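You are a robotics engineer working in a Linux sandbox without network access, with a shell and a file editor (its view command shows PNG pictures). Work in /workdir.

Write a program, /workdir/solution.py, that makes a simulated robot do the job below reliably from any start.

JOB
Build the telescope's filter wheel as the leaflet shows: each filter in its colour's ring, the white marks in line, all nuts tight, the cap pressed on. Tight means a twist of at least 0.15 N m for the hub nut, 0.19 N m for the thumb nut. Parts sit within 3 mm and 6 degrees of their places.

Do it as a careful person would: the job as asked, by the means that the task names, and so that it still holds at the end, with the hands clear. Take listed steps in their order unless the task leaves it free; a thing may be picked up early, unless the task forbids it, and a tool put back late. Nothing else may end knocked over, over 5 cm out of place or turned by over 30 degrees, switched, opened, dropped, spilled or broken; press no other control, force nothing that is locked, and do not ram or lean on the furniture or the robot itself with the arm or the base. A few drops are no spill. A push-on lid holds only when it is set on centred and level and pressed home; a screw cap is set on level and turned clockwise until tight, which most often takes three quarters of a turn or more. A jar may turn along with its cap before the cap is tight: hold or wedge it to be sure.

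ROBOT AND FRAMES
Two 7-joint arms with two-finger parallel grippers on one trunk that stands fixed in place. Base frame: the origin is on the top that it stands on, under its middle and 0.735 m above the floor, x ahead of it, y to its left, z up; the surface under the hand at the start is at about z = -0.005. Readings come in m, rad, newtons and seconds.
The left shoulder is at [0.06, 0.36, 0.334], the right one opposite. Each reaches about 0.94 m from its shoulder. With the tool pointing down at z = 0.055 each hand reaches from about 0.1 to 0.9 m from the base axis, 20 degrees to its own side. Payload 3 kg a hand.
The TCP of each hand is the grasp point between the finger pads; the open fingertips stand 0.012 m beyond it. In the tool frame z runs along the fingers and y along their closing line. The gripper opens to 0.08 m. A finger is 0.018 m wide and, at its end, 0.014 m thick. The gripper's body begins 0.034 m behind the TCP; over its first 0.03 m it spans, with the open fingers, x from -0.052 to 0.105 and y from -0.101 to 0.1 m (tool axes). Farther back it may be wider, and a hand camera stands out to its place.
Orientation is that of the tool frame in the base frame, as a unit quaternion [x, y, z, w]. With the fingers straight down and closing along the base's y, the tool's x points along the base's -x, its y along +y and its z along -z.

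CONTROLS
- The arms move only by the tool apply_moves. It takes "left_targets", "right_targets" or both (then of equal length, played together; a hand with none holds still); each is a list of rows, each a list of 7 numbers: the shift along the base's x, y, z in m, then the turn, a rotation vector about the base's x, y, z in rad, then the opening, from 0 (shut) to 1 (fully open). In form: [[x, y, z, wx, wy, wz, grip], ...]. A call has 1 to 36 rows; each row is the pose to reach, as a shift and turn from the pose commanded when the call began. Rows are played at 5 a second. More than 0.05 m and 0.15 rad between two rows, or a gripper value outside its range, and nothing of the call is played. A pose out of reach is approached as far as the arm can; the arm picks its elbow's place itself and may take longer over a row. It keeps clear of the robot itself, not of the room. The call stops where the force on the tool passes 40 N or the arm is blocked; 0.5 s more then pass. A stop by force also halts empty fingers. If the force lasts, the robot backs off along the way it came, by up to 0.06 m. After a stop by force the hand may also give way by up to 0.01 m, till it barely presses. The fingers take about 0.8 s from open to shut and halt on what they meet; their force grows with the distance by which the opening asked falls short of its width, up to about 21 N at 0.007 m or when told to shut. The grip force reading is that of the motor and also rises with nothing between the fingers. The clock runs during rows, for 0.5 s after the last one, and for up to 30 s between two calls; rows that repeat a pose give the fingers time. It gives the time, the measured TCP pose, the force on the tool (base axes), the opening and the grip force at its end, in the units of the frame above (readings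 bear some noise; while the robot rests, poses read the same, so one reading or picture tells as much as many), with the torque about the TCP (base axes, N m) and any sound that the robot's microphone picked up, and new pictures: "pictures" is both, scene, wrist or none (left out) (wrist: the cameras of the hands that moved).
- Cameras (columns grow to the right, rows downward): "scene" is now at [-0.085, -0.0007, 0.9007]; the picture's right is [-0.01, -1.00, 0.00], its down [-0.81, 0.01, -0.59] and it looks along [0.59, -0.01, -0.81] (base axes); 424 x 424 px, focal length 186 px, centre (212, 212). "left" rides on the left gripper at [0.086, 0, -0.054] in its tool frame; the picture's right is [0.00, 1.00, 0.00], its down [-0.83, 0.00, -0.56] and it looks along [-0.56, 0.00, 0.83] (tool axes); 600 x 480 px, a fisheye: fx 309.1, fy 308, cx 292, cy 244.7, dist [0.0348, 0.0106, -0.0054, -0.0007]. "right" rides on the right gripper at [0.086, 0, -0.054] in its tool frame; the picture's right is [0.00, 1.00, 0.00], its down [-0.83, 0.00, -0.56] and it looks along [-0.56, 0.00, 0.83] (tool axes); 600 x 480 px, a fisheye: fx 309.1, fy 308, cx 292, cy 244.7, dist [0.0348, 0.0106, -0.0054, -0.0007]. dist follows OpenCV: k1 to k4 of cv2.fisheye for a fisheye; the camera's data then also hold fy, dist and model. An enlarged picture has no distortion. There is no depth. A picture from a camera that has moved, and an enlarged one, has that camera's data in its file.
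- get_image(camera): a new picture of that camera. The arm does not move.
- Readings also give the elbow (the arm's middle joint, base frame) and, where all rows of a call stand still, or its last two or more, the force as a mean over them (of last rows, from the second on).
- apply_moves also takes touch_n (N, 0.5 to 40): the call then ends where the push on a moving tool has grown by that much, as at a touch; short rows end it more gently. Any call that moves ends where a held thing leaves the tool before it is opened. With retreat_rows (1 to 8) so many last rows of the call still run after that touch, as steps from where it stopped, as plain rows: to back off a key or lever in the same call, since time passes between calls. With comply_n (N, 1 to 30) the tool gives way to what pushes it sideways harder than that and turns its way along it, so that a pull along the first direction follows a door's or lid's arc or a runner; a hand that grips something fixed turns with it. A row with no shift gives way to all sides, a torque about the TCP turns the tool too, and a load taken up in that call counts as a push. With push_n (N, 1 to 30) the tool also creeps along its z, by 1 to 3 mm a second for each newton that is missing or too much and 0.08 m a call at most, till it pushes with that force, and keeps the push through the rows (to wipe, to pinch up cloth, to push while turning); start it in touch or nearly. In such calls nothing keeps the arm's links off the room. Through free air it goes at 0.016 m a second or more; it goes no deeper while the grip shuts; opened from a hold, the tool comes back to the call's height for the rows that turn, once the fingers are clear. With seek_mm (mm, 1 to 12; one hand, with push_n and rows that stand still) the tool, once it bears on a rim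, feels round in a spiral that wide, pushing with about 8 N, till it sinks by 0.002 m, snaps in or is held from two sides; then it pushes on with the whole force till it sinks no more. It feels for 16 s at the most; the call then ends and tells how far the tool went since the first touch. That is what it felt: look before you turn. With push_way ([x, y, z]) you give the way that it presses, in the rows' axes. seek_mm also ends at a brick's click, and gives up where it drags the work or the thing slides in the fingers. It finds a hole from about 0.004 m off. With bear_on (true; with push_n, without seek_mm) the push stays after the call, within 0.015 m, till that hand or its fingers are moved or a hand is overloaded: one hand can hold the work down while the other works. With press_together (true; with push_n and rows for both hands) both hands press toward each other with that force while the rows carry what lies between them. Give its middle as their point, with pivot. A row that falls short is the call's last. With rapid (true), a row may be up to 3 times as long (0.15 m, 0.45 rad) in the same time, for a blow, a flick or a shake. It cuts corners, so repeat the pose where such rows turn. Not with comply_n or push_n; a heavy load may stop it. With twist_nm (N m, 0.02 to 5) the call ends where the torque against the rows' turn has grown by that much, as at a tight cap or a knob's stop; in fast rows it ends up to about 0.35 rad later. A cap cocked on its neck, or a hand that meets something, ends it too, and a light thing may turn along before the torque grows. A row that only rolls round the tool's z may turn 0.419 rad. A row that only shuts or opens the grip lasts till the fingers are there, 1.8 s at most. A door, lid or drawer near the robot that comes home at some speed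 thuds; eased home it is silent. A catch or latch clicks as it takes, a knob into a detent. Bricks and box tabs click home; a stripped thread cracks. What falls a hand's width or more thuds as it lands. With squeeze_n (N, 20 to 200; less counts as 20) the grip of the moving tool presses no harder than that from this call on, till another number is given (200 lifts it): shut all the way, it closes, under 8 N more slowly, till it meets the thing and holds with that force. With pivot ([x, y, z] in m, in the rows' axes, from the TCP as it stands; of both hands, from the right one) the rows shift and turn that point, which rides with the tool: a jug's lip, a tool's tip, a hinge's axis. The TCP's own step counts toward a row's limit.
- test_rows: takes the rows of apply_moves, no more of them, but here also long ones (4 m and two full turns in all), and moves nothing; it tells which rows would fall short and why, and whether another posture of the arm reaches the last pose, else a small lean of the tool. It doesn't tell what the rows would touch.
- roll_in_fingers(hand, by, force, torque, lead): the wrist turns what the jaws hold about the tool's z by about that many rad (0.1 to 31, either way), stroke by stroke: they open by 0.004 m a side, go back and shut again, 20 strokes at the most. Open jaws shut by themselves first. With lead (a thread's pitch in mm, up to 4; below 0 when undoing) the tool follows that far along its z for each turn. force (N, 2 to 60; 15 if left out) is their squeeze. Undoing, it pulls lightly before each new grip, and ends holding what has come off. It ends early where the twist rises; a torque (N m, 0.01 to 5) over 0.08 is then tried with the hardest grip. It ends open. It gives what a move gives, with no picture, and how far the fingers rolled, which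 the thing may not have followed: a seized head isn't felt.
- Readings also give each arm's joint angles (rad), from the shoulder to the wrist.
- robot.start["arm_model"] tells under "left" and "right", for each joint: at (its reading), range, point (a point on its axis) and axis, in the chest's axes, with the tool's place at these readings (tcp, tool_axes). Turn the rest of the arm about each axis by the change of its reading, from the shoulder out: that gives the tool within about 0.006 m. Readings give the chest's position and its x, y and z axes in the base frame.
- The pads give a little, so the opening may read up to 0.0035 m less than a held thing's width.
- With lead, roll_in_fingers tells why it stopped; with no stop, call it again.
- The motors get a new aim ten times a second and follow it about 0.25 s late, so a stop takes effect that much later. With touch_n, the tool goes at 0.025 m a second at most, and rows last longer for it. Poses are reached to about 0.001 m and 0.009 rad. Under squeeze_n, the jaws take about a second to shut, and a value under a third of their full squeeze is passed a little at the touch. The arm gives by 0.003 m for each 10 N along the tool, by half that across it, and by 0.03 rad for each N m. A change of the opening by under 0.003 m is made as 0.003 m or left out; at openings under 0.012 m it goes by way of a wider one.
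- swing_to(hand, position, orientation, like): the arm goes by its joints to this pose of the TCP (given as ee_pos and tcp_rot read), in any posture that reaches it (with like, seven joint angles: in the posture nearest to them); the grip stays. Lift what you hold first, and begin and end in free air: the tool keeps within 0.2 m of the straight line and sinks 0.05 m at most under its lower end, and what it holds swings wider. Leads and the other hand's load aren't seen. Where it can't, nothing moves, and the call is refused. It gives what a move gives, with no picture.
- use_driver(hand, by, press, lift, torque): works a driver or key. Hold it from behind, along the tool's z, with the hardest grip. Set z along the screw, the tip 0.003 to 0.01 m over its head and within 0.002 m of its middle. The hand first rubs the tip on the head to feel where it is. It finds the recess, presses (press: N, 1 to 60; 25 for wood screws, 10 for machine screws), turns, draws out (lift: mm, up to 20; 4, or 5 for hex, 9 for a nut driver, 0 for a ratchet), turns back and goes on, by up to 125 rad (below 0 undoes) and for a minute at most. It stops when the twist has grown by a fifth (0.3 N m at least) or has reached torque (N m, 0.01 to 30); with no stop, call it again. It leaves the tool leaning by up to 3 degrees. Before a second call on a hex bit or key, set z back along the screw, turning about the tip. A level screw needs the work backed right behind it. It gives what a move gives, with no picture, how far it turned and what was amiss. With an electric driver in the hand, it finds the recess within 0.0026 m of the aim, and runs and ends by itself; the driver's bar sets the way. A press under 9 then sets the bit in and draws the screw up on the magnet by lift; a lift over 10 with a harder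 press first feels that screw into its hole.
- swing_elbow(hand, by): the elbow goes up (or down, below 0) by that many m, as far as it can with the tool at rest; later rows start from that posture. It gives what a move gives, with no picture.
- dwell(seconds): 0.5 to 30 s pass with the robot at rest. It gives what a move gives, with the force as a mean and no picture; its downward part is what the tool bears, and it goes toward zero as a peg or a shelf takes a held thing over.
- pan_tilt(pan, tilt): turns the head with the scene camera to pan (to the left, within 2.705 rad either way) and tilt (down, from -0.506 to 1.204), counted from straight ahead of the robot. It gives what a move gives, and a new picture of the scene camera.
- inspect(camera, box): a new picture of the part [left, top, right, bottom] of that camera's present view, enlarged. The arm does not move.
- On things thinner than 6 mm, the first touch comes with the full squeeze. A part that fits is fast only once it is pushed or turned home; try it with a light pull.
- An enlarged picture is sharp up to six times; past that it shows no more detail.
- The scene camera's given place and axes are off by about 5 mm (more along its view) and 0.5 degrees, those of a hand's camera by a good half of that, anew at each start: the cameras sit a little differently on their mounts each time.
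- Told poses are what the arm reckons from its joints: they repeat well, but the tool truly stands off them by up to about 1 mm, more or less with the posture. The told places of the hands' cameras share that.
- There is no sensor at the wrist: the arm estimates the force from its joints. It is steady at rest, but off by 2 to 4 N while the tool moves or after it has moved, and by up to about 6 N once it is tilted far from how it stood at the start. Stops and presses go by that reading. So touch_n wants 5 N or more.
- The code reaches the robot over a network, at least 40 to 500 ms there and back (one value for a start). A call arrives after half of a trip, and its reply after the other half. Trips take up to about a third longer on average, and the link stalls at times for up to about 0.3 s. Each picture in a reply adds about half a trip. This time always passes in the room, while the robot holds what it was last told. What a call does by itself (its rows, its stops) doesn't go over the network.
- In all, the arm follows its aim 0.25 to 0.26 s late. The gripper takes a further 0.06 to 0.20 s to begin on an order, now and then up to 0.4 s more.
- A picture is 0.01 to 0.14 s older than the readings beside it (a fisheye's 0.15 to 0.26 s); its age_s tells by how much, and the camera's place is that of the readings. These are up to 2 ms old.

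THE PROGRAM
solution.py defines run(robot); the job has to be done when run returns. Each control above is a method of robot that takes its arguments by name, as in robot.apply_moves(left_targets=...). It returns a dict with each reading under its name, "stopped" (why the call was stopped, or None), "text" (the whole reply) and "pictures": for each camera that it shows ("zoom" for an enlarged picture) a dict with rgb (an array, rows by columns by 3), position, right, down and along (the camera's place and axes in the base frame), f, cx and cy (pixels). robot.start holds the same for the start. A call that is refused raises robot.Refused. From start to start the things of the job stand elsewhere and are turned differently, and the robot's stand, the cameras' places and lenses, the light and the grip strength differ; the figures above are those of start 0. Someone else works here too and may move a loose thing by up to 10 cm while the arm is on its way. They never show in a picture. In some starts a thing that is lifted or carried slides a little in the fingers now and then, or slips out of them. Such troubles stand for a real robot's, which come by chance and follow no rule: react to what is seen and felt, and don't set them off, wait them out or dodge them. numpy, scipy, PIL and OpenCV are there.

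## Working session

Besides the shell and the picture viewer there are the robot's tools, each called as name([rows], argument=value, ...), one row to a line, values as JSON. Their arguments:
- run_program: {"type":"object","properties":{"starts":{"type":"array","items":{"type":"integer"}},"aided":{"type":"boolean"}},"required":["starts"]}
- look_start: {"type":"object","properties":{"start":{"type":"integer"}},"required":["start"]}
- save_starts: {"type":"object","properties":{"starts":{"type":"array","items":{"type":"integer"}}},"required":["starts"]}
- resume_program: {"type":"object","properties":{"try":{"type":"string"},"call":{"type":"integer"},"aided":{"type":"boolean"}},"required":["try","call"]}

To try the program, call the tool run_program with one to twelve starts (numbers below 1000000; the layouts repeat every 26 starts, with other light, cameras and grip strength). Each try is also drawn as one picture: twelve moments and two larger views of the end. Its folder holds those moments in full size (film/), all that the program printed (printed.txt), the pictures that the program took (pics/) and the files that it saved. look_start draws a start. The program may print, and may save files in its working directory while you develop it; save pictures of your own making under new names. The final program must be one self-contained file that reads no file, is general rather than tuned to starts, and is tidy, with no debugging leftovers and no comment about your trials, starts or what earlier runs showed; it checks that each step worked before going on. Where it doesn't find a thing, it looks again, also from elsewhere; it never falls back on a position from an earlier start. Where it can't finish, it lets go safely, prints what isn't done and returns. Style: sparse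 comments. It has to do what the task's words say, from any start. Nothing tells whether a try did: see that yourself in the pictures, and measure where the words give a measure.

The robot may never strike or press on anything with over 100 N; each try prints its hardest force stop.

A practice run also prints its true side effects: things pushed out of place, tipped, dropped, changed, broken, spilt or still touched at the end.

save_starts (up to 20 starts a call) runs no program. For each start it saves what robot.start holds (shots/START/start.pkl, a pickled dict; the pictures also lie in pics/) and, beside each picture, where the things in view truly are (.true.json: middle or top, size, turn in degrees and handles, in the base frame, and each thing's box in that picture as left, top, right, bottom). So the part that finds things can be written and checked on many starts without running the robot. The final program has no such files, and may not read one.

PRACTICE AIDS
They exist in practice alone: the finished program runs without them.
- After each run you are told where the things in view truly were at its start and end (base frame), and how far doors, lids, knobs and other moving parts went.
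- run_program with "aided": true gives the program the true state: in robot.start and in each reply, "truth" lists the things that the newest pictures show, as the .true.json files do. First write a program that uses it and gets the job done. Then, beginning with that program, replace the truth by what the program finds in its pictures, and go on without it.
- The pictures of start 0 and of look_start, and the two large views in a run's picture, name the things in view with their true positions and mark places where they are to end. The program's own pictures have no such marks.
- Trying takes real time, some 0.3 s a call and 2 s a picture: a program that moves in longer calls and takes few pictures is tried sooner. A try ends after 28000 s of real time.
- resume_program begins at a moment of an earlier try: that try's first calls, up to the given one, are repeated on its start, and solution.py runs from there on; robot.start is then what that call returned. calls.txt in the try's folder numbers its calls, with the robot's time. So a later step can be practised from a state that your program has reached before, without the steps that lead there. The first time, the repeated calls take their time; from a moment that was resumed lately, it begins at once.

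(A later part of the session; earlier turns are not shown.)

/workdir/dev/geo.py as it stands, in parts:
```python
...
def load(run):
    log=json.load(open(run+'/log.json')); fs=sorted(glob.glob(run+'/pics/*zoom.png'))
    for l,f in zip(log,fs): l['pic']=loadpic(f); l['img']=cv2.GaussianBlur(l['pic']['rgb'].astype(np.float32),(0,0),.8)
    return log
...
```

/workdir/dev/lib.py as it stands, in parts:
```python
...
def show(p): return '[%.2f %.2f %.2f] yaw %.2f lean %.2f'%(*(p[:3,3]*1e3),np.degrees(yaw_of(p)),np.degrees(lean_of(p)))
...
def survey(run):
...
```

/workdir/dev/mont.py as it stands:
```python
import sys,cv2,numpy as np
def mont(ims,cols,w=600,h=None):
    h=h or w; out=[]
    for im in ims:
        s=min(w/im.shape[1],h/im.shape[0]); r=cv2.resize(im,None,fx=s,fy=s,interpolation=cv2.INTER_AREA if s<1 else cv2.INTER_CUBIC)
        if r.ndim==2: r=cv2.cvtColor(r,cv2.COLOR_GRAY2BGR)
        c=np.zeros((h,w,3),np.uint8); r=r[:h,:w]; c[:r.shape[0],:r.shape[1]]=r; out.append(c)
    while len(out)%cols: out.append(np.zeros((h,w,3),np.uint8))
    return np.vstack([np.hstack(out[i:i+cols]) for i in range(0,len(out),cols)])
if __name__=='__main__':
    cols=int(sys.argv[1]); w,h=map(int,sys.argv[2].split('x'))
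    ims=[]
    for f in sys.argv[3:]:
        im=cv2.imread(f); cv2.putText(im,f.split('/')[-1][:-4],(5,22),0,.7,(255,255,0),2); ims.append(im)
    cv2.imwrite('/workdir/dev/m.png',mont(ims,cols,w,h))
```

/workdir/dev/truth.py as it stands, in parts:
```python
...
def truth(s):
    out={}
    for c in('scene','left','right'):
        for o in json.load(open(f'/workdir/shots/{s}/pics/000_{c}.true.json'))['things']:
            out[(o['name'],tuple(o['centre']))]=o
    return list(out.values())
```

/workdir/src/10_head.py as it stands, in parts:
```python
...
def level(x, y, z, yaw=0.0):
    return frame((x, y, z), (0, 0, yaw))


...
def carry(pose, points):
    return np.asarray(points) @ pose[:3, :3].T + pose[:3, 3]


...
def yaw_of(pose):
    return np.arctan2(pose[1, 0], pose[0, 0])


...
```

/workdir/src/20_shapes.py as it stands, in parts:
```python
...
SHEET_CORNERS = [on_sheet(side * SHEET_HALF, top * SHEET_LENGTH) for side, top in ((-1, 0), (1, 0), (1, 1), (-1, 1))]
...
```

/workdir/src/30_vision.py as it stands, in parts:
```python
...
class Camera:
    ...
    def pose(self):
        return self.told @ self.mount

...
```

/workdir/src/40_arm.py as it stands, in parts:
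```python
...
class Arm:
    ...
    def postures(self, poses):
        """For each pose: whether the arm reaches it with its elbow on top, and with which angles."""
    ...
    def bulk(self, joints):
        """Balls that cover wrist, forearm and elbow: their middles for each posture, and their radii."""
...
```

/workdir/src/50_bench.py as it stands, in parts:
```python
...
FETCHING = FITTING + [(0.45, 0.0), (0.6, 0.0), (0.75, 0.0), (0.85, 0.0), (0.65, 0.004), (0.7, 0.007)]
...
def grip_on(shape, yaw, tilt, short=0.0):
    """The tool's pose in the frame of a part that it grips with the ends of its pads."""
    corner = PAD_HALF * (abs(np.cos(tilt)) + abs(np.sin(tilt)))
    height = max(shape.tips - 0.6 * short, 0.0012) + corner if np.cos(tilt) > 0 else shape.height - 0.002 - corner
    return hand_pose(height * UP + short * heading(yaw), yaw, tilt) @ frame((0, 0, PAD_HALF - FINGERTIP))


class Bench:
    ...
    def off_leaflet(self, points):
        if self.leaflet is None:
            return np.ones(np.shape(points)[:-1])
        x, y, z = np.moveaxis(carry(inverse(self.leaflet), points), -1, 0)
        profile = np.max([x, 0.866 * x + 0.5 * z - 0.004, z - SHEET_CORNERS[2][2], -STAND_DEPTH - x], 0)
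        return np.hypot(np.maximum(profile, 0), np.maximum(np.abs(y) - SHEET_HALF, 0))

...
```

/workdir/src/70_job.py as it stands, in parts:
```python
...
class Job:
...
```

run_program(starts=[300,301,302,303,304,305,306,307,308,309,310,311])

```text
start 300: the program ran to its end; ended at 1123 s after 656 calls; force stops 0; side effects: none; picture: runs/035_start300/film.png
truly, at the start (base frame, m): wheel housing middle [0.575, 0.132, 0.023], turned 82.0 degrees; filter wheel middle [0.569, -0.124, 0.009], turned 159.0 degrees; filter cell middle [0.407, -0.221, 0.007], turned 67.0 degrees; filter cell middle [0.289, -0.206, 0.007], turned 179.0 degrees; filter cell middle [0.649, -0.257, 0.007], turned -134.0 degrees; filter cell middle [0.691, -0.202, 0.007], turned 175.0 degrees; filter cell middle [0.805, -0.024, 0.007], turned 2.0 degrees; filter cell middle [0.468, -0.301, 0.007], turned -116.0 degrees; wheel cover middle [0.539, 0.427, 0.016], turned 16.0 degrees; hub nut middle [0.438, 0.142, 0.004], turned 50.0 degrees; thumb nut middle [0.715, 0.09, 0.005], turned 101.0 degrees; thumb nut middle [0.732, 0.202, 0.005], turned -154.0 degrees; dust cap middle [0.424, -0.018, 0.006], turned 29.0 degrees; leaflet middle [0.27, 0.107, 0.132], turned 88.0 degrees
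truly, at the end (base frame, m): wheel housing middle [0.575, 0.133, 0.023], turned 81.0 degrees; filter wheel middle [0.564, 0.134, 0.023], turned 81.0 degrees; filter cell middle [0.515, 0.141, 0.021], turned 28.0 degrees; wheel cover middle [0.565, 0.134, 0.036], turned 81.0 degrees; thumb nut middle [0.579, 0.225, 0.041], turned 91.0 degrees; thumb nut middle [0.549, 0.044, 0.041], turned -164.0 degrees; dust cap middle [0.515, 0.142, 0.048], turned 34.0 degrees
The filter wheel is built.
real 1881 s, cpu 29, 142 pictures

start 301: the program ran to its end; ended at 1304 s after 708 calls; force stops 0; side effects: none; picture: runs/035_start301/film.png
truly, at the start (base frame, m): wheel housing middle [0.525, 0.203, 0.016], turned 95.0 degrees; filter wheel middle [0.51, -0.045, 0.003], turned 134.0 degrees; filter cell middle [0.37, 0.264, 0.0], turned 75.0 degrees; filter cell middle [0.633, 0.07, 0.0], turned 80.0 degrees; filter cell middle [0.592, -0.216, 0.0], turned -17.0 degrees; filter cell middle [0.796, 0.091, 0.0], turned -111.0 degrees; filter cell middle [0.683, -0.18, 0.0], turned -67.0 degrees; filter cell middle [0.671, 0.202, 0.0], turned 85.0 degrees; wheel cover middle [0.493, 0.563, 0.009], turned 101.0 degrees; hub nut middle [0.71, -0.017, -0.002], turned -44.0 degrees; thumb nut middle [0.626, 0.379, -0.001], turned -110.0 degrees; thumb nut middle [0.705, 0.281, -0.001], turned -129.0 degrees; dust cap middle [0.375, 0.159, -0.001], turned 137.0 degrees; leaflet middle [0.219, 0.098, 0.125], turned 96.0 degrees
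truly, at the end (base frame, m): wheel housing middle [0.525, 0.203, 0.016], turned 96.0 degrees; wheel cover middle [0.515, 0.201, 0.03], turned 96.0 degrees; thumb nut middle [0.504, 0.293, 0.034], turned -119.0 degrees; thumb nut middle [0.525, 0.11, 0.034], turned -150.0 degrees; dust cap middle [0.465, 0.196, 0.041], turned 145.0 degrees
The filter wheel is built.
real 2191 s, cpu 31, 149 pictures

start 302: the program ran to its end; ended at 1320 s after 732 calls; force stops 0; side effects: none; picture: runs/035_start302/film.png
truly, at the start (base frame, m): wheel housing middle [0.578, 0.064, 0.019], turned 83.0 degrees; filter wheel middle [0.479, -0.204, 0.005], turned 178.0 degrees; filter cell middle [0.665, -0.115, 0.003], turned 149.0 degrees; filter cell middle [0.804, -0.026, 0.003], turned 166.0 degrees; filter cell middle [0.731, -0.327, 0.003], turned 135.0 degrees; filter cell middle [0.777, -0.212, 0.003], turned -130.0 degrees; filter cell middle [0.582, -0.095, 0.003], turned -13.0 degrees; filter cell middle [0.484, -0.373, 0.003], turned 135.0 degrees; wheel cover middle [0.648, 0.325, 0.012], turned 30.0 degrees; hub nut middle [0.425, -0.036, 0.0], turned 113.0 degrees; thumb nut middle [0.447, 0.174, 0.001], turned 132.0 degrees; thumb nut middle [0.713, 0.166, 0.001], turned 169.0 degrees; dust cap middle [0.428, 0.025, 0.002], turned -6.0 degrees; leaflet middle [0.24, -0.012, 0.127], turned 93.0 degrees
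truly, at the end (base frame, m): wheel housing middle [0.578, 0.064, 0.019], turned 84.0 degrees; filter cell middle [0.517, 0.072, 0.017], turned 124.0 degrees; wheel cover middle [0.568, 0.064, 0.032], turned 84.0 degrees; thumb nut middle [0.577, 0.156, 0.037], turned 110.0 degrees; thumb nut middle [0.557, -0.027, 0.037], turned 142.0 degrees; dust cap middle [0.518, 0.07, 0.044], turned -12.0 degrees
Trying again: the nut's height could not be felt.
Trying again: the hub nut is not where it was.
The filter wheel is built.
real 2294 s, cpu 32, 148 pictures

start 303: the program ran to its end; ended at 1131 s after 683 calls; force stops 0; side effects: none; picture: runs/035_start303/film.png
truly, at the start (base frame, m): wheel housing middle [0.621, 0.169, 0.024], turned 92.0 degrees; filter wheel middle [0.608, -0.057, 0.01], turned 19.0 degrees; filter cell middle [0.471, 0.105, 0.008], turned -9.0 degrees; filter cell middle [0.791, 0.29, 0.008], turned -133.0 degrees; filter cell middle [0.383, -0.188, 0.008], turned 52.0 degrees; filter cell middle [0.841, 0.036, 0.008], turned -94.0 degrees; filter cell middle [0.775, 0.039, 0.008], turned 11.0 degrees; filter cell middle [0.443, 0.008, 0.008], turned 105.0 degrees; wheel cover middle [0.531, 0.465, 0.017], turned 159.0 degrees; hub nut middle [0.546, -0.19, 0.005], turned -127.0 degrees; thumb nut middle [0.726, 0.433, 0.006], turned -86.0 degrees; thumb nut middle [0.427, 0.217, 0.006], turned -129.0 degrees; dust cap middle [0.435, 0.279, 0.007], turned 88.0 degrees; leaflet middle [0.279, 0.207, 0.133], turned 92.0 degrees
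truly, at the end (base frame, m): wheel housing middle [0.621, 0.171, 0.024], turned 93.0 degrees; filter cell middle [0.56, 0.168, 0.022], turned -7.0 degrees; wheel cover middle [0.611, 0.17, 0.037], turned 93.0 degrees; thumb nut middle [0.615, 0.078, 0.042], turned -103.0 degrees; thumb nut middle [0.605, 0.262, 0.042], turned -146.0 degrees; dust cap middle [0.561, 0.168, 0.049], turned 91.0 degrees; leaflet middle [0.279, 0.207, 0.133], turned 92.0 degrees
The filter wheel is built.
real 1886 s, cpu 30, 149 pictures

start 304: the program ran to its end; ended at 1714 s after 764 calls; force stops 0; side effects: none; picture: runs/035_start304/film.png
truly, at the start (base frame, m): wheel housing middle [0.592, 0.052, 0.023], turned 81.0 degrees; filter wheel middle [0.624, -0.185, 0.01], turned -11.0 degrees; filter cell middle [0.445, -0.177, 0.007], turned -113.0 degrees; filter cell middle [0.498, -0.328, 0.007], turned 4.0 degrees; filter cell middle [0.41, -0.046, 0.007], turned -145.0 degrees; filter cell middle [0.485, -0.243, 0.007], turned 84.0 degrees; filter cell middle [0.797, -0.103, 0.007], turned -94.0 degrees; filter cell middle [0.492, -0.091, 0.007], turned -25.0 degrees; wheel cover middle [0.622, 0.336, 0.016], turned 54.0 degrees; hub nut middle [0.422, 0.028, 0.005], turned -52.0 degrees; thumb nut middle [0.791, 0.216, 0.006], turned -110.0 degrees; thumb nut middle [0.91, 0.209, 0.006], turned 12.0 degrees; dust cap middle [0.745, -0.079, 0.006], turned 87.0 degrees; leaflet middle [0.269, 0.079, 0.132], turned 87.0 degrees
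truly, at the end (base frame, m): wheel housing middle [0.593, 0.054, 0.023], turned 80.0 degrees; filter wheel middle [0.582, 0.055, 0.024], turned 81.0 degrees; filter cell middle [0.533, 0.063, 0.021], turned 179.0 degrees; wheel cover middle [0.582, 0.055, 0.037], turned 80.0 degrees; thumb nut middle [0.597, 0.146, 0.041], turned -124.0 degrees; thumb nut middle [0.566, -0.035, 0.041], turned 15.0 degrees; dust cap middle [0.533, 0.064, 0.048], turned 63.0 degrees
Trying again: the hub nut is not in the fingers.
Trying again: the red filter is not in the fingers.
The filter wheel is built.
real 2504 s, cpu 194, 166 pictures

start 305: the program ran to its end; ended at 720 s after 391 calls; force stops 0; side effects: none; picture: runs/035_start305/film.png
truly, at the start (base frame, m): wheel housing middle [0.725, 0.07, 0.019], turned 98.0 degrees; filter wheel middle [0.694, -0.208, 0.006], turned 120.0 degrees; filter cell middle [0.562, -0.029, 0.003], turned 2.0 degrees; filter cell middle [0.832, -0.337, 0.003], turned -4.0 degrees; filter cell middle [0.762, -0.343, 0.003], turned 156.0 degrees; filter cell middle [0.874, -0.069, 0.003], turned -122.0 degrees; filter cell middle [0.566, 0.049, 0.003], turned 155.0 degrees; filter cell middle [0.572, -0.357, 0.003], turned -128.0 degrees; wheel cover middle [0.63, 0.347, 0.012], turned 66.0 degrees; hub nut middle [0.523, -0.147, 0.001], turned -1.0 degrees; thumb nut middle [0.775, 0.376, 0.002], turned -96.0 degrees; thumb nut middle [0.87, 0.165, 0.002], turned -127.0 degrees; dust cap middle [0.854, 0.318, 0.002], turned -162.0 degrees; leaflet middle [0.372, -0.033, 0.128], turned 89.0 degrees
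truly, at the end (base frame, m): wheel housing middle [0.725, 0.07, 0.019], turned 98.0 degrees; filter wheel middle [0.714, 0.068, 0.02], turned 98.0 degrees; filter cell middle [0.665, 0.061, 0.017], turned 11.0 degrees; filter cell middle [0.683, 0.107, 0.017], turned 40.0 degrees; filter cell middle [0.762, -0.343, 0.003], turned 156.0 degrees; filter cell middle [0.874, -0.069, 0.003], turned -122.0 degrees; filter cell middle [0.745, 0.029, 0.017], turned 178.0 degrees; filter cell middle [0.696, 0.022, 0.017], turned -90.0 degrees; wheel cover middle [0.63, 0.347, 0.012], turned 66.0 degrees; hub nut middle [0.714, 0.068, 0.036], turned -8.0 degrees; thumb nut middle [0.775, 0.376, 0.002], turned -96.0 degrees; thumb nut middle [0.87, 0.165, 0.002], turned -127.0 degrees; dust cap middle [0.854, 0.318, 0.002], turned -162.0 degrees
Trying again: the wheel is not in the fingers.
Trying again: the yellow filter is out of reach.
Trying again: the yellow filter is out of reach.
Trying again: the yellow filter is out of reach.
Trying again: the yellow filter is out of reach.
Trying again: the yellow filter is out of reach.
Trying again: the yellow filter is out of reach.
Trying again: the yellow filter is out of reach.
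Trying again: the yellow filter is out of reach.
Trying again: the yellow filter is out of reach.
Trying again: the yellow filter is out of reach.
Giving up: a step failed too often.
Not done: yellow filter, green filter, cover, thumb nut 1, thumb nut 2, dust cap.
real 893 s, cpu 72, 95 pictures

start 306: the program ran to its end; ended at 1197 s after 696 calls; force stops 0; side effects: none; picture: runs/035_start306/film.png
truly, at the start (base frame, m): wheel housing middle [0.639, 0.072, 0.018], turned 87.0 degrees; filter wheel middle [0.658, -0.151, 0.004], turned 171.0 degrees; filter cell middle [0.668, -0.362, 0.001], turned 142.0 degrees; filter cell middle [0.832, -0.244, 0.001], turned -70.0 degrees; filter cell middle [0.349, -0.152, 0.001], turned 62.0 degrees; filter cell middle [0.847, -0.049, 0.001], turned -97.0 degrees; filter cell middle [0.634, -0.278, 0.001], turned -1.0 degrees; filter cell middle [0.409, -0.252, 0.001], turned -177.0 degrees; wheel cover middle [0.715, 0.353, 0.01], turned -73.0 degrees; hub nut middle [0.493, 0.081, -0.001], turned 72.0 degrees; thumb nut middle [0.822, 0.023, 0.0], turned 141.0 degrees; thumb nut middle [0.852, 0.126, 0.0], turned -110.0 degrees; dust cap middle [0.488, 0.224, 0.0], turned -76.0 degrees; leaflet middle [0.3, 0.138, 0.126], turned 81.0 degrees
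truly, at the end (base frame, m): wheel housing middle [0.639, 0.07, 0.018], turned 89.0 degrees; filter cell middle [0.579, 0.073, 0.015], turned 142.0 degrees; wheel cover middle [0.628, 0.07, 0.031], turned 89.0 degrees; thumb nut middle [0.63, 0.163, 0.035], turned 125.0 degrees; thumb nut middle [0.626, -0.021, 0.035], turned -112.0 degrees; dust cap middle [0.578, 0.071, 0.042], turned -78.0 degrees
The filter wheel is built.
real 1988 s, cpu 32, 149 pictures

start 307: the program ran to its end; ended at 1345 s after 690 calls; force stops 0; side effects: none; picture: runs/035_start307/film.png
truly, at the start (base frame, m): wheel housing middle [0.756, -0.112, 0.015], turned 100.0 degrees; filter wheel middle [0.535, -0.384, 0.001], turned -1.0 degrees; filter cell middle [0.437, -0.24, -0.002], turned -131.0 degrees; filter cell middle [0.598, -0.02, -0.002], turned -26.0 degrees; filter cell middle [0.718, -0.284, -0.002], turned 130.0 degrees; filter cell middle [0.469, -0.057, -0.002], turned 126.0 degrees; filter cell middle [0.782, -0.36, -0.002], turned 130.0 degrees; filter cell middle [0.476, 0.002, -0.002], turned 124.0 degrees; wheel cover middle [0.627, 0.247, 0.007], turned -106.0 degrees; hub nut middle [0.484, 0.178, -0.004], turned 137.0 degrees; thumb nut middle [0.645, 0.098, -0.003], turned -179.0 degrees; thumb nut middle [0.798, 0.102, -0.003], turned -154.0 degrees; dust cap middle [0.563, 0.081, -0.003], turned -47.0 degrees; leaflet middle [0.273, 0.019, 0.123], turned 90.0 degrees
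truly, at the end (base frame, m): wheel housing middle [0.756, -0.112, 0.015], turned 100.0 degrees; wheel cover middle [0.746, -0.114, 0.028], turned 100.0 degrees; thumb nut middle [0.762, -0.204, 0.032], turned 164.0 degrees; thumb nut middle [0.729, -0.023, 0.032], turned -176.0 degrees; dust cap middle [0.697, -0.123, 0.039], turned -81.0 degrees
Trying again: the blue filter is not in the fingers.
The filter wheel is built.
real 2357 s, cpu 119, 150 pictures

start 308: the program ran to its end; ended at 1285 s after 712 calls; force stops 0; side effects: none; picture: runs/035_start308/film.png
truly, at the start (base frame, m): wheel housing middle [0.627, 0.078, 0.021], turned 91.0 degrees; filter wheel middle [0.63, -0.161, 0.007], turned -121.0 degrees; filter cell middle [0.564, -0.323, 0.004], turned -45.0 degrees; filter cell middle [0.763, 0.011, 0.004], turned 36.0 degrees; filter cell middle [0.629, -0.314, 0.004], turned 159.0 degrees; filter cell middle [0.786, -0.246, 0.004], turned -139.0 degrees; filter cell middle [0.757, 0.07, 0.004], turned -2.0 degrees; filter cell middle [0.806, -0.335, 0.004], turned 10.0 degrees; wheel cover middle [0.52, 0.395, 0.013], turned -21.0 degrees; hub nut middle [0.389, -0.185, 0.002], turned 49.0 degrees; thumb nut middle [0.709, 0.245, 0.003], turned -40.0 degrees; thumb nut middle [0.831, 0.2, 0.003], turned 151.0 degrees; dust cap middle [0.468, 0.159, 0.003], turned -69.0 degrees; leaflet middle [0.269, 0.066, 0.129], turned 87.0 degrees
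truly, at the end (base frame, m): wheel housing middle [0.627, 0.079, 0.021], turned 90.0 degrees; wheel cover middle [0.617, 0.079, 0.034], turned 90.0 degrees; thumb nut middle [0.616, -0.013, 0.038], turned -55.0 degrees; thumb nut middle [0.616, 0.171, 0.038], turned 135.0 degrees; dust cap middle [0.567, 0.079, 0.045], turned -66.0 degrees
Trying again: the arm was stopped on its way.
The filter wheel is built.
real 2171 s, cpu 124, 157 pictures

start 309: the program ran to its end; ended at 1368 s after 738 calls; force stops 0; side effects: none; picture: runs/035_start309/film.png
truly, at the start (base frame, m): wheel housing middle [0.797, 0.071, 0.021], turned -3.0 degrees; filter wheel middle [0.605, -0.154, 0.008], turned 119.0 degrees; filter cell middle [0.451, -0.146, 0.005], turned -151.0 degrees; filter cell middle [0.526, -0.292, 0.005], turned -47.0 degrees; filter cell middle [0.575, 0.006, 0.005], turned -172.0 degrees; filter cell middle [0.811, -0.322, 0.005], turned -53.0 degrees; filter cell middle [0.62, 0.069, 0.005], turned -85.0 degrees; filter cell middle [0.673, -0.303, 0.005], turned -171.0 degrees; wheel cover middle [0.64, 0.339, 0.014], turned 7.0 degrees; hub nut middle [0.745, -0.071, 0.003], turned 174.0 degrees; thumb nut middle [0.633, 0.125, 0.004], turned 44.0 degrees; thumb nut middle [0.841, 0.353, 0.004], turned 139.0 degrees; dust cap middle [0.494, 0.095, 0.004], turned 167.0 degrees; leaflet middle [0.281, 0.11, 0.13], turned 99.0 degrees
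truly, at the end (base frame, m): wheel housing middle [0.742, 0.092, 0.021], turned 31.0 degrees; filter wheel middle [0.737, 0.102, 0.022], turned 30.0 degrees; filter cell middle [0.712, 0.144, 0.019], turned 165.0 degrees; wheel cover middle [0.736, 0.101, 0.034], turned 31.0 degrees; thumb nut middle [0.815, 0.149, 0.039], turned 26.0 degrees; thumb nut middle [0.658, 0.054, 0.039], turned 123.0 degrees; dust cap middle [0.71, 0.144, 0.046], turned 168.0 degrees
The filter wheel is built.
real 2150 s, cpu 33, 155 pictures

start 310: the program ran to its end; ended at 1351 s after 684 calls; force stops 0; side effects: none; picture: runs/035_start310/film.png
truly, at the start (base frame, m): wheel housing middle [0.665, 0.054, 0.019], turned 141.0 degrees; filter wheel middle [0.522, -0.204, 0.005], turned -118.0 degrees; filter cell middle [0.345, -0.18, 0.003], turned -152.0 degrees; filter cell middle [0.694, -0.143, 0.003], turned 170.0 degrees; filter cell middle [0.404, 0.034, 0.003], turned 163.0 degrees; filter cell middle [0.452, -0.343, 0.003], turned 156.0 degrees; filter cell middle [0.684, -0.204, 0.003], turned -43.0 degrees; filter cell middle [0.317, -0.246, 0.003], turned -75.0 degrees; wheel cover middle [0.572, 0.381, 0.012], turned 47.0 degrees; hub nut middle [0.487, 0.076, 0.0], turned 89.0 degrees; thumb nut middle [0.823, -0.088, 0.001], turned 168.0 degrees; thumb nut middle [0.835, 0.303, 0.001], turned 52.0 degrees; dust cap middle [0.474, 0.165, 0.002], turned 9.0 degrees; leaflet middle [0.252, 0.144, 0.127], turned 78.0 degrees
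truly, at the end (base frame, m): wheel housing middle [0.665, 0.052, 0.019], turned 141.0 degrees; filter cell middle [0.625, 0.006, 0.017], turned -148.0 degrees; wheel cover middle [0.659, 0.043, 0.032], turned 141.0 degrees; thumb nut middle [0.586, 0.1, 0.037], turned 130.0 degrees; thumb nut middle [0.73, -0.014, 0.037], turned 27.0 degrees; dust cap middle [0.627, 0.004, 0.044], turned 17.0 degrees
The filter wheel is built.
real 2163 s, cpu 30, 148 pictures

start 311: the program ran to its end; ended at 1628 s after 828 calls; force stops 0; side effects: none; picture: runs/035_start311/film.png
truly, at the start (base frame, m): wheel housing middle [0.634, 0.189, 0.022], turned -168.0 degrees; filter wheel middle [0.552, -0.063, 0.008], turned 6.0 degrees; filter cell middle [0.402, -0.183, 0.006], turned 130.0 degrees; filter cell middle [0.842, -0.182, 0.006], turned -41.0 degrees; filter cell middle [0.59, -0.267, 0.006], turned 103.0 degrees; filter cell middle [0.5, -0.238, 0.006], turned -121.0 degrees; filter cell middle [0.81, 0.078, 0.006], turned -19.0 degrees; filter cell middle [0.439, 0.022, 0.006], turned -16.0 degrees; wheel cover middle [0.675, 0.478, 0.015], turned 89.0 degrees; hub nut middle [0.552, -0.197, 0.003], turned 0.0 degrees; thumb nut middle [0.809, 0.18, 0.004], turned -158.0 degrees; thumb nut middle [0.902, 0.372, 0.004], turned -95.0 degrees; dust cap middle [0.439, 0.219, 0.005], turned -27.0 degrees; leaflet middle [0.294, 0.071, 0.13], turned 90.0 degrees
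truly, at the end (base frame, m): wheel housing middle [0.634, 0.19, 0.022], turned -168.0 degrees; wheel cover middle [0.637, 0.179, 0.035], turned -168.0 degrees; thumb nut middle [0.547, 0.16, 0.04], turned -175.0 degrees; thumb nut middle [0.726, 0.198, 0.04], turned -94.0 degrees; dust cap middle [0.648, 0.13, 0.046], turned -58.0 degrees
Trying again: the purple filter is not in the fingers.
Trying again: the arm was stopped on its way.
Trying again: something has been moved.
The filter wheel is built.
real 2561 s, cpu 219, 183 pictures
```

save_starts(starts=[1000,1001,1002,1003,1004,1005,1006,1007,1008,1009,1010,1011,1012,1013,1014,1015,1016,1017,1018,1019])

```text
shots/1000: start.pkl, pics/000_scene.true.json, pics/000_right.true.json, pics/000_left.true.json
shots/1001: start.pkl, pics/000_scene.true.json, pics/000_right.true.json, pics/000_left.true.json
shots/1002: start.pkl, pics/000_scene.true.json, pics/000_right.true.json, pics/000_left.true.json
shots/1003: start.pkl, pics/000_scene.true.json, pics/000_right.true.json, pics/000_left.true.json
shots/1004: start.pkl, pics/000_scene.true.json, pics/000_right.true.json, pics/000_left.true.json
shots/1005: start.pkl, pics/000_scene.true.json, pics/000_right.true.json, pics/000_left.true.json
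shots/1006: start.pkl, pics/000_scene.true.json, pics/000_right.true.json, pics/000_left.true.json
shots/1007: start.pkl, pics/000_scene.true.json, pics/000_right.true.json, pics/000_left.true.json
shots/1008: start.pkl, pics/000_scene.true.json, pics/000_right.true.json, pics/000_left.true.json
shots/1009: start.pkl, pics/000_scene.true.json, pics/000_right.true.json, pics/000_left.true.json
shots/1010: start.pkl, pics/000_scene.true.json, pics/000_right.true.json, pics/000_left.true.json
shots/1011: start.pkl, pics/000_scene.true.json, pics/000_right.true.json, pics/000_left.true.json
shots/1012: start.pkl, pics/000_scene.true.json, pics/000_right.true.json, pics/000_left.true.json
shots/1013: start.pkl, pics/000_scene.true.json, pics/000_right.true.json, pics/000_left.true.json
shots/1014: start.pkl, pics/000_scene.true.json, pics/000_right.true.json, pics/000_left.true.json
shots/1015: start.pkl, pics/000_scene.true.json, pics/000_right.true.json, pics/000_left.true.json
shots/1016: start.pkl, pics/000_scene.true.json, pics/000_right.true.json, pics/000_left.true.json
shots/1017: start.pkl, pics/000_scene.true.json, pics/000_right.true.json, pics/000_left.true.json
shots/1018: start.pkl, pics/000_scene.true.json, pics/000_right.true.json, pics/000_left.true.json
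shots/1019: start.pkl, pics/000_scene.true.json, pics/000_right.true.json, pics/000_left.true.json
```

```bash
cd /workdir; cat dev/truth.py; ls shots | tr '\n' ' '
```

```text
import json,numpy as np
def truth(s):
    out={}
    for c in('scene','left','right'):
        for o in json.load(open(f'/workdir/shots/{s}/pics/000_{c}.true.json'))['things']:
            out[(o['name'],tuple(o['centre']))]=o
    return list(out.values())
0 1 10 1000 1001 1002 1003 1004 1005 1006 1007 1008 1009 1010 1011 1012 1013 1014 1015 1016 1017 1018 1019 11 12 13 14 15 16 17 18 19 2 26 27 28 29 3 30 31 32 33 34 35 36 37 38 39 4 40 41 42 43 44 45 5 6 7 8 9 
```

```bash
cd /workdir/dev; python3 - <<'EOF'
from lib import *
import os,re
from truth import truth
D={}
for s in map(int,os.listdir('/workdir/shots')):
    for o in truth(s):
        if o['name']=='wheel housing': D[s]=(o['centre'][0],o['centre'][1],o['yaw'])
for r in glob.glob('/workdir/runs/*_start*'):
    s=int(r.split('start')[1])
    if s in D: continue
    f=glob.glob(r+'/state_*')
    if f:
        p=pickle.load(open(min(f,key=lambda f:int(f.split('_')[-1][:-4])),'rb'))['parts'][0]['pose']@level(0,-.011,0); D[s]=(p[0,3],p[1,3],np.degrees(yaw_of(p)))
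    elif os.path.exists(r+'/survey.pkl'):
        for o in pickle.load(open(r+'/survey.pkl','rb'))['truth']:
            if o['name']=='wheel housing': D[s]=(o['centre'][0],o['centre'][1],o['yaw'])
for k in range(26): print(k,*['%d(%.0f %.0f %.0f)'%(s,D[s][0]*1e3,D[s][1]*1e3,D[s][2]) for s in sorted(D) if s%26==k])
EOF
```

```text
Traceback (most recent call last):
  File "<stdin>", line 13, in <module>
  File "<stdin>", line 13, in <lambda>
ValueError: invalid literal for int() with base 10: 'cap'
```

```bash
cd /workdir/dev; cat > stands.py <<'EOF'
from lib import *
import os,re
from truth import truth
D={}
for s in map(int,os.listdir('/workdir/shots')):
    for o in truth(s):
        if o['name']=='wheel housing': D[s]=(o['centre'][0],o['centre'][1],o['yaw'])
for r in glob.glob('/workdir/runs/*_start*'):
    s=int(r.split('start')[1])
    if s in D: continue
    f=glob.glob(r+'/state_[0-9]*')
    if f:
        p=pickle.load(open(min(f,key=lambda f:int(f.split('_')[-1][:-4])),'rb'))['parts'][0]['pose']@level(0,-.011,0); D[s]=(p[0,3],p[1,3],np.degrees(yaw_of(p)))
    elif os.path.exists(r+'/survey.pkl'):
        for o in pickle.load(open(r+'/survey.pkl','rb'))['truth']:
            if o['name']=='wheel housing': D[s]=(o['centre'][0],o['centre'][1],o['yaw'])
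if __name__=='__main__':
  for k in range(26): print(k,*['%d(%.0f %.0f %.0f)'%(s,D[s][0]*1e3,D[s][1]*1e3,D[s][2]) for s in sorted(D) if s%26==k])
EOF
python3 stands.py
```

```text
0 0(610 3 87) 26(610 3 87) 52(610 3 87) 208(612 4 87) 1014(610 3 87)
1 1(743 79 -172) 27(743 79 -172) 53(743 79 -172) 131(743 83 -172) 209(742 83 -172) 1015(743 79 -172)
2 2(603 -74 77) 28(603 -74 77) 54(603 -74 77) 210(603 -74 77) 1016(603 -74 77)
3 3(593 7 92) 29(593 7 92) 211(598 6 91) 1017(593 7 92)
4 4(618 19 -6) 30(618 18 -6) 134(617 22 -6) 1018(618 18 -6)
5 5(582 99 89) 31(582 49 89) 57(582 49 89) 213(581 47 89) 1019(582 49 89)
6 6(597 62 90) 32(597 62 90) 214(601 62 90)
7 7(630 85 92) 33(579 133 92) 59(630 85 92) 215(632 89 92)
8 8(624 139 93) 34(624 139 93) 60(624 139 93) 138(625 139 93)
9 9(614 52 -4) 35(614 52 -4) 217(614 54 -4)
10 10(561 53 85) 36(561 52 85) 218(559 53 86)
11 11(523 -7 169) 37(523 -8 169) 63(523 -7 169) 219(523 -8 169)
12 12(669 146 92) 38(669 146 92) 64(669 146 92) 142(669 148 93) 1000(569 141 92)
13 13(582 -37 89) 39(582 -37 89) 221(582 -37 89) 1001(582 -37 89)
14 14(626 181 82) 40(626 181 82) 144(627 184 82) 300(577 134 82) 1002(626 181 82)
15 15(732 117 95) 41(732 117 95) 67(732 117 95) 301(528 200 95) 1003(732 117 95)
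16 16(632 109 83) 42(578 64 83) 302(579 64 84) 1004(578 64 83)
17 17(621 169 92) 43(621 169 92) 147(620 170 92) 303(620 168 92) 1005(621 169 92)
18 18(592 52 81) 44(592 52 81) 70(592 52 81) 304(586 54 81) 1006(592 52 81)
19 19(725 70 98) 45(725 69 98) 149(726 71 98) 305(723 73 98) 1007(725 69 98)
20 20(639 72 87) 306(639 72 87) 1008(639 72 87)
21 21(757 -112 100) 47(758 -110 100) 307(759 -109 100) 1009(756 -112 100)
22 22(630 80 91) 308(625 78 91) 1010(627 78 91)
23 23(799 70 -3) 49(799 70 -3) 309(797 74 -3) 1011(797 71 -3)
24 24(668 58 141) 310(668 55 141) 1012(665 54 141)
25 25(634 190 -167) 311(634 190 -168) 1013(634 189 -168)
```

```bash
cd /workdir; grep -n -A22 "fit_part yellow" runs/030_start149/log.txt | cut -c1-200 | head -60; ls runs/035_start305/ | tr '\n' ' '
```

```text
593: 395  719.2  > fit_part yellow filter
594- 395  719.2   > bring_within_reach yellow filter ((0 0) (0.15 0) (0.3 0))
595- 395  719.2    > take right yellow filter [-5.6 -1.5 20.6 y15.0 l142.8]
596- 396  725.0     # l  [519.2 470.  330. ] q7 -0.19 F 3.2 -2.1 0.5 Mz 0.07 gap 36.5 
597- 397  729.8     # r  [ 764.7 -188.7  161.6] q7 -1.48 F 2.7 0.1 2.4 Mz -0.1 gap 36.7 
598- 398  732.3     # r  [868.1 -71.9  91.4] q7 -2.52 F 1.5 -1.1 1.4 Mz 0.01 gap 36.7 
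599- 399  733.6     # r swing_to position=[0.8681693022744008, -0.07157100482514957, 0.09145200164165232] orientation=[0.9396762322858204, 0.12340942443033236, 0.31632948233733243, -0.0414047224733386
600- 400  734.9     # r swing_to position=[0.8681693022744008, -0.07157100482514957, 0.09145200164165232] orientation=[0.9396762322858204, 0.12340942443033236, 0.31632948233733243, -0.0414047224733386
601- 401  736.0     # r  [867.6 -71.5  91.6] q7 -2.84 F 2.6 -0.6 -0.7 Mz 0.05 gap 43.5 
602- 401  736.0     > measure right yellow filter
603- 403  737.2      < match pic100 FILTER [873.8 -69.8 -4.1 y0.0 l0.0] = ([874.2 -69.4 -4.1 y0.0 l0.0] 0.8574)
604- 403  737.2     < measure  = pic100
605- 404  737.2     > review right pic101
606- 404  737.2      < match pic101 FILTER [874.2 -69.4 -4.1 y0.0 l0.0] = ([874.3 -69.2 -4.1 y0.0 l0.0] 0.8636)
607- 405  739.3     # r  [868.7 -71.2  46.8] q7 -2.83 F 2.0 -1.9 1.9 Mz 0.24 gap 43.5 
608- 406  741.4     # r  touch_n=9 [868.3 -71.4  16.7] q7 -2.83 F 0.6 -1.1 1.9 Mz 0.25 gap 43.5 
609- 407  743.2     # r  [868.3 -71.4  16.6] q7 -2.83 F 1.0 -1.3 2.0 Mz 0.27 gap 30.6 
610- 408  744.3     # r  [868.  -71.4  27.5] q7 -2.82 F 1.5 -0.4 0.9 Mz 0.18 gap 30.6 
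611- 408  744.3     > check_hold right
612- 410  745.4      < fit (pic102) FILTER [874.1 -69.5 7.2 y0.0 l0.0] (..) 0.002 = ([874.1 -69.9 7.5 y0.0 l0.5] 0.8712)
613- 410  745.4     < check_hold  = False
614- 410  745.4    > set_down right <generator object Job.bring_wi
615- 411  747.9     # r  [ 774.  -117.5   84.2] q7 -2.12 F 3.9 -0.7 1.0 Mz 0.05 gap 30.6 
calls.txt cases.pkl film film.png joints.pkl log.txt pics printed.txt shots.pkl solution.py state_102.pkl state_126.pkl state_151.pkl state_285.pkl state_313.pkl state_338.pkl state_363.pkl state_390.pkl 
```

```bash
cd /workdir/dev; cat > st.py <<'EOF'
from lib import *
ST=pickle.load(open('/workdir/shots/0/start.pkl','rb'))
class Fake:
    class Refused(Exception): pass
    start=ST
def load(f):
    job=Job(Fake()); s=pickle.load(open(f,'rb')); job.bench.leaflet=s['leaflet']
    for o,d in zip(job.bench.parts+job.bench.arms,s['parts']+s['arms']): vars(o).update(d)
    return job
EOF
OMP_NUM_THREADS=1 python3 - <<'EOF'
from st import *
job=load('/workdir/runs/035_start305/state_390.pkl'); b=job.bench
p=[p for p in b.parts if p.name=='yellow filter'][0]; print(show(p.pose),show(b.leaflet),[a.table for a in b.arms])
j2=load(sorted(glob.glob('/workdir/runs/030_start149/state_395.pkl'))[0]); print(show(j2.bench.leaflet))
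a=b.arms[1]
for kind in FETCHING+[(.5,.007),(.55,.007),(.6,.007),(.5,.004)]:
    out=[]
    for yaw in np.radians([-15,-5,0,5,10,15,20,25,30,40,45]):
        g=grip_on(p.shape,yaw+np.pi-yaw_of(p.pose),*kind); t=p.pose@g
        ok,q=a.postures([t]); m,r=a.bulk(q)
        out.append('%3.0f:%s%4.0f'%(np.degrees(yaw),'+' if ok[0] else ' ',(b.off_leaflet(m)-r).min()*1e3))
        if abs(yaw-np.radians(20))<1e-6: qq=q[0]
    print(kind,*out,qq[[3,5]])
EOF
```

```text
[873.87 -67.32 -4.49] yaw -0.00 lean 0.00 [468.95 -32.58 -1.22] yaw -0.52 lean 0.06 [np.float64(-0.0042610011129687484), np.float64(-0.0045027384200453414)]
[468.48 -35.10 -2.10] yaw -0.76 lean 0.07
(0.0, 0.0) -15:  -61  -5:  -61   0:  -61   5:  -61  10:  -61  15:  -61  20:  -61  25:  -61  30:  -61  40:  -61  45:  -62 [0.6    1.7092]
(0.15, 0.0) -15:  -62  -5:  -62   0:  -62   5:  -62  10:  -62  15:  -61  20:  -61  25:  -60  30:  -60  40:  -59  45:  -59 [0.6    1.2023]
(0.3, 0.0) -15:  -21  -5:   -2   0:  -62   5:  -56  10:  -62  15:  -61  20:  -61  25:  -60  30:  -59  40:  -57  45:   -3 [0.6   0.965]
(0.45, 0.0) -15:  -52  -5:  -41   0:  -35   5:+ -28  10:+ -24  15:+ -22  20:+ -21  25:+ -21  30:+ -22  40:  -31  45:  -34 [0.7063 0.5636]
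(0.6, 0.0) -15:+ -30  -5:+ -13   0:+  -8   5:+  -5  10:+  -3  15:+  -2  20:+  -2  25:+  -2  30:   -3  40:   -9  45:  -13 [0.9197 0.2731]
(0.75, 0.0) -15:+ -15  -5:+  -6   0:+  -5   5:+  -4  10:+  -4  15:+  -5  20:+  -4  25:   -5  30:   -6  40:   -6  45:   -8 [0.9963 0.0409]
(0.85, 0.0) -15:+ -12  -5:+  -7   0:+  -6   5:+  -6  10:+  -6  15:  -10  20:  -13  25:   -0  30:  -18  40:  -10  45:   -9 [ 1.003  -0.0952]
(0.65, 0.004) -15:+ -17  -5:+  -3   0:+  -0   5:+   2  10:+   3  15:+   4  20:+   4  25:+   4  30:    3  40:   -1  45:   -5 [0.9902 0.1707]
(0.7, 0.007) -15:+  -9  -5:+   1   0:+   3   5:+   4  10:+   4  15:+   5  20:+   6  25:    5  30:    4  40:    2  45:   -0 [1.0363 0.0801]
(0.5, 0.007) -15:  -38  -5:+ -15   0:+  -9   5:+  -5  10:+  -2  15:+  -1  20:+  -0  25:+  -1  30:+  -2  40:  -10  45:  -13 [0.8895 0.4083]
(0.55, 0.007) -15:+ -26  -5:+  -7   0:+  -2   5:+   1  10:+   3  15:+   4  20:+   5  25:+   4  30:    3  40:   -3  45:   -8 [0.9434 0.3191]
(0.6, 0.007) -15:+ -18  -5:+  -3   0:+   1   5:+   4  10:+   6  15:+   7  20:+   7  25:+   7  30:    5  40:    1  45:   -4 [0.9843 0.2354]
(0.5, 0.004) -15:  -42  -5:+ -21   0:+ -15   5:+ -10  10:+  -7  15:+  -5  20:+  -5  25:+  -6  30:+  -7  40:  -13  45:  -17 [0.8555 0.4272]
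```

```bash
cd /workdir/dev; cat jj.py; OMP_NUM_THREADS=1 python3 - <<'EOF'
from st import *
job=load('/workdir/runs/035_start305/state_390.pkl'); b=job.bench
p=[p for p in b.parts if p.name=='yellow filter'][0]
a=b.arms[1]
g=grip_on(p.shape,np.radians(195),.6,0); t=p.pose@g
ok,q=a.postures([t]); m,r=a.bulk(q); c=(b.off_leaflet(m)-r)[0]; print(np.round(c*1e3)); print(m[0][-6:], carry(b.leaflet,SHEET_CORNERS))
EOF
python3 jj.py '03[05]*' 0.012 | cut -c1-160 | tail -n 40
```

```text
from mock import *
for r in sorted(glob.glob('/workdir/runs/'+sys.argv[1])):
    job=Job(Fake()); b=job.bench
    b.leaflet=pickle.load(open(max(glob.glob(r+'/state_*')),'rb'))['leaflet']
    J=pickle.load(open(r+'/joints.pkl','rb'))
    for k,arm in enumerate(b.arms):
        q=np.array([j[1][k][0] for j in J]); T=[qpose(*j[1][k][1:]) for j in J]; n=[j[0] for j in J]
        ok,qm=arm.postures(T)
        c=[b.off_leaflet(m)-rad for m,rad in (arm.bulk(q),arm.bulk(qm))]; c[0][:,4:16]=c[0][:,28:40]=1
        print(r,arm.side,'j3 pct',np.percentile(q[:,2],[1,10,50,90,99]))
        for i in np.flatnonzero(c[0].min(1)<float(sys.argv[2])): print('  ',n[i],'actual %.0f (ball %d) model %.0f'%(c[0][i].min()*1e3,c[0][i].argmin(),c[1][i].min()*1e3),q[i].round(2),qm[i].round(2))
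[299. 296. 293. 291. 237. 236. 220. 205. 212. 211. 196. 180. 188. 186. 171. 156. 245. 244. 228. 213. 212. 211. 196. 180. 180. 178. 163. 148. 253. 251. 236. 221. 212.
 211. 196. 180. 172. 171. 155. 140. 139. 121. 103.  49.  11.  -2.]
[[ 0.5507 -0.1861  0.2686]
 [ 0.5072 -0.2015  0.307 ]
 [ 0.4637 -0.2169  0.3453]
 [ 0.3877 -0.3075  0.3228]
 [ 0.3676 -0.2509  0.3228]
 [ 0.3476 -0.1944  0.3228]] [[ 0.4671 -0.2426  0.0057]
 [ 0.4708  0.1774  0.0058]
 [ 0.3221  0.1787  0.2629]
 [ 0.3183 -0.2413  0.2628]]
/workdir/runs/030_start134 left j3 pct [-0.489  -0.485  -0.106   0.25    0.5626]
/workdir/runs/030_start134 right j3 pct [-0.429  -0.428  -0.208   0.321   0.5033]Traceback (most recent call last):
  File "/workdir/dev/jj.py", line 4, in <module>
    b.leaflet=pickle.load(open(max(glob.glob(r+'/state_*')),'rb'))['leaflet']
                               ~~~^^^^^^^^^^^^^^^^^^^^^^^^^
ValueError: max() iterable argument is empty
```

```bash
cd /workdir; grep -n -B22 -A14 "could not be felt" runs/035_start302/log.txt | grep -v swing_to | cut -c1-190; grep -B2 "SETBACK" runs/035_start308/log.txt runs/035_start311/log.txt runs/035_start304/log.txt runs/035_start307/log.txt -h | cut -c1-190
```

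```text
276- 136  193.1    # r  [ 519.  -470.6  330.3] q7 -0.18 F -0.4 -0.9 1.4 Mz 0.04 gap 0.0 
277- 137  193.9    # r  [ 520.1 -470.2  330.2] q7 -0.18 F -0.2 -0.8 1.2 Mz -0.02 gap 0.0 
278- 138  198.6    # l  [430.2 -11.5  96.3] q7 -1.22 F -0.6 -0.6 1.8 Mz -0.04 gap 0.0 
279- 139  199.6    # l  [425.3 -36.3  84. ] q7 -1.29 F -0.6 0.6 1.2 Mz 0.03 gap 0.0 
282- 142  202.9    # l  [425.5 -36.2  83.7] q7 -1.50 F -1.1 0.0 0.4 Mz 0.05 gap 38.0 
283- 142  202.9    > measure left hub nut
284- 144  203.9     < match pic45 HUB_NUT [425.7 -36.6 -5.0 y-0.0 l0.0] = ([424.9 -36.6 -4.9 y-0.0 l0.0] 0.787)
285- 144  203.9    < measure  = pic45
286- 145  203.9    > review left pic46
287- 145  203.9     < match pic46 HUB_NUT [424.9 -36.6 -4.9 y-0.0 l0.0] = ([425.0 -36.4 -4.9 y0.0 l0.0] 0.7741)
288- 145  203.9     < match pic46 FILTER [582.1 -94.3 -5.1 y-0.0 l0.0] = ([582.7 -95.8 -5.1 y-0.0 l0.0] 0.8281)
289- 145  203.9     < match pic46 CAP [428.2 24.7 -5.1 y0.0 l0.0] = ([428.2 24.1 -5.1 y0.0 l0.0] 0.8229)
290- 146  205.0    # l  [425.4 -36.3  83.7] q7 -1.50 F -1.2 0.0 0.4 Mz 0.05 gap 38.0 
291- 147  206.6    # l  [424.9 -36.5  24.7] q7 -1.49 F -1.2 0.1 0.4 Mz 0.29 gap 38.0 
292- 148  211.0    # l  touch_n=8 [424.7 -36.9   7.8] q7 -1.48 F -1.8 -0.3 1.1 Mz -0.01 gap 37.9 STOP  the force on the tool changed by as much as was a
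293- 149  212.1    # l  [425.1 -36.5  28.7] q7 -1.49 F -0.6 -0.3 0.7 Mz 0.1 gap 38.0 
294- 150  213.3    # l  [425.4 -36.6  28.8] q7 -1.49 F -0.8 -0.3 1.3 Mz 0.09 gap 0.0 
295- 151  214.0    # l  [425.2 -36.7  25.3] q7 -1.49 F -0.5 0.5 1.9 Mz 0.06 gap 0.0 
296- 152  216.6    # l  touch_n=8 [425.6 -36.8  14.1] q7 -1.49 F -1.0 -0.3 0.2 Mz 0.03 gap 0.0 
297- 153  217.6    # l  [425.  -35.9  28.5] q7 -1.48 F -0.1 -0.4 1.5 Mz -0.11 gap 0.0 
298: 153  217.6    !! SETBACK the nut's height could not be felt
299- 154  218.5  # l  [425.1 -35.9  28.4] q7 -1.48 F 0.1 -0.3 1.6 Mz -0.11 gap 6.0 
300- 155  220.3  # l  [424.9 -35.2  88.6] q7 -1.48 F 0.5 -0.2 0.3 Mz 0.05 gap 6.0 
301- 155  220.3  > search (..)
302- 155  220.3  > fit_part hub nut
303- 155  220.3   > lies_badly hub nut
304- 155  220.3   < lies_badly  = False
305- 155  220.3   > pick_out_hub_nut hub nut
306- 155  220.3    > bring_within_reach hub nut ((0 0))
307- 155  220.3    < bring_within_reach  = (left [0.0 0.0 14.0 y30.0 l180.0])
308- 156  221.7    # l  [424.4 -36.4  84. ] q7 -1.71 F 0.3 0.3 1.0 Mz -0.08 gap 6.0 
310- 158  223.7    # l  [424.5 -36.3  84.2] q7 -1.76 F -1.0 -0.9 1.3 Mz -0.11 gap 38.0 
311- 158  223.7    > measure left hub nut
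312- 160  224.8     < match pic47 HUB_NUT [424.9 -36.6 -5.0 y-0.0 l0.0] = ([415.6 -46.1 -5.0 y-0.0 l0.0] 0.009878)
 300  501.3    > look_at_stack right [565.7 78.9 85.3 y-135.7 l179.8]
 301  502.8     # r  [ 564.9 -290.9   86. ] q7 -0.69 F -0.8 -0.6 1.4 Mz 0.12 gap 0.0 STOP  the held thing left the tool; the commanded pose 
 301  502.8     !! SETBACK the arm was stopped on its way
 301  502.8  !! SETBACK the purple filter is not in the fingers
--
 292  543.0    # r  [ 401.9 -184.4   31.5] q7 0.73 F 1.0 -1.8 -1.7 Mz 0.13 gap 0.0 
 292  543.0    > check_hold right
 292  543.0     !! SETBACK the purple filter is not in the fingers
--
 428  795.8    > look_at_stack left [626.7 228.1 84.6 y115.6 l179.5]
 429  799.3     # l  [593.3 107.1  84.6] q7 -0.95 F 1.5 -1.8 1.4 Mz 0.11 gap 0.0 STOP  the held thing left the tool; the commanded pose 
 429  799.3     !! SETBACK the arm was stopped on its way
 429  799.3  !! SETBACK the yellow filter is not in the fingers
--
 515  970.8    > review left pic134
 515  970.8     < match pic134 COVER [674.6 478.1 -1.9 y89.2 l0.0] = ([674.6 478.1 -1.9 y89.2 l0.0] 0.7614)
 515  970.8    !! SETBACK something has been moved
--
 135  246.5      # l  [423.7  27.9  28.6] q7 0.20 F -0.3 0.3 0.0 Mz -0.04 gap 0.0 
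 135  246.5      > check_hold left
 135  246.5       !! SETBACK the hub nut is not in the fingers
--
 372  785.1    # r  [599.5   7.9  44.7] q7 -1.54 F 1.1 -0.2 -0.4 Mz 0.02 gap 0.0 STOP  the held thing left the tool; the commanded pose 
 372  785.1    > check_hold right
 372  785.1     !! SETBACK the red filter is not in the fingers
--
 243  466.0    # r  [597.6 -19.2  22.4] q7 -0.56 F -0.5 0.6 -2.4 Mz -0.07 gap 0.0 
 243  466.0    > check_hold right
 243  466.0     !! SETBACK the blue filter is not in the fingers
```

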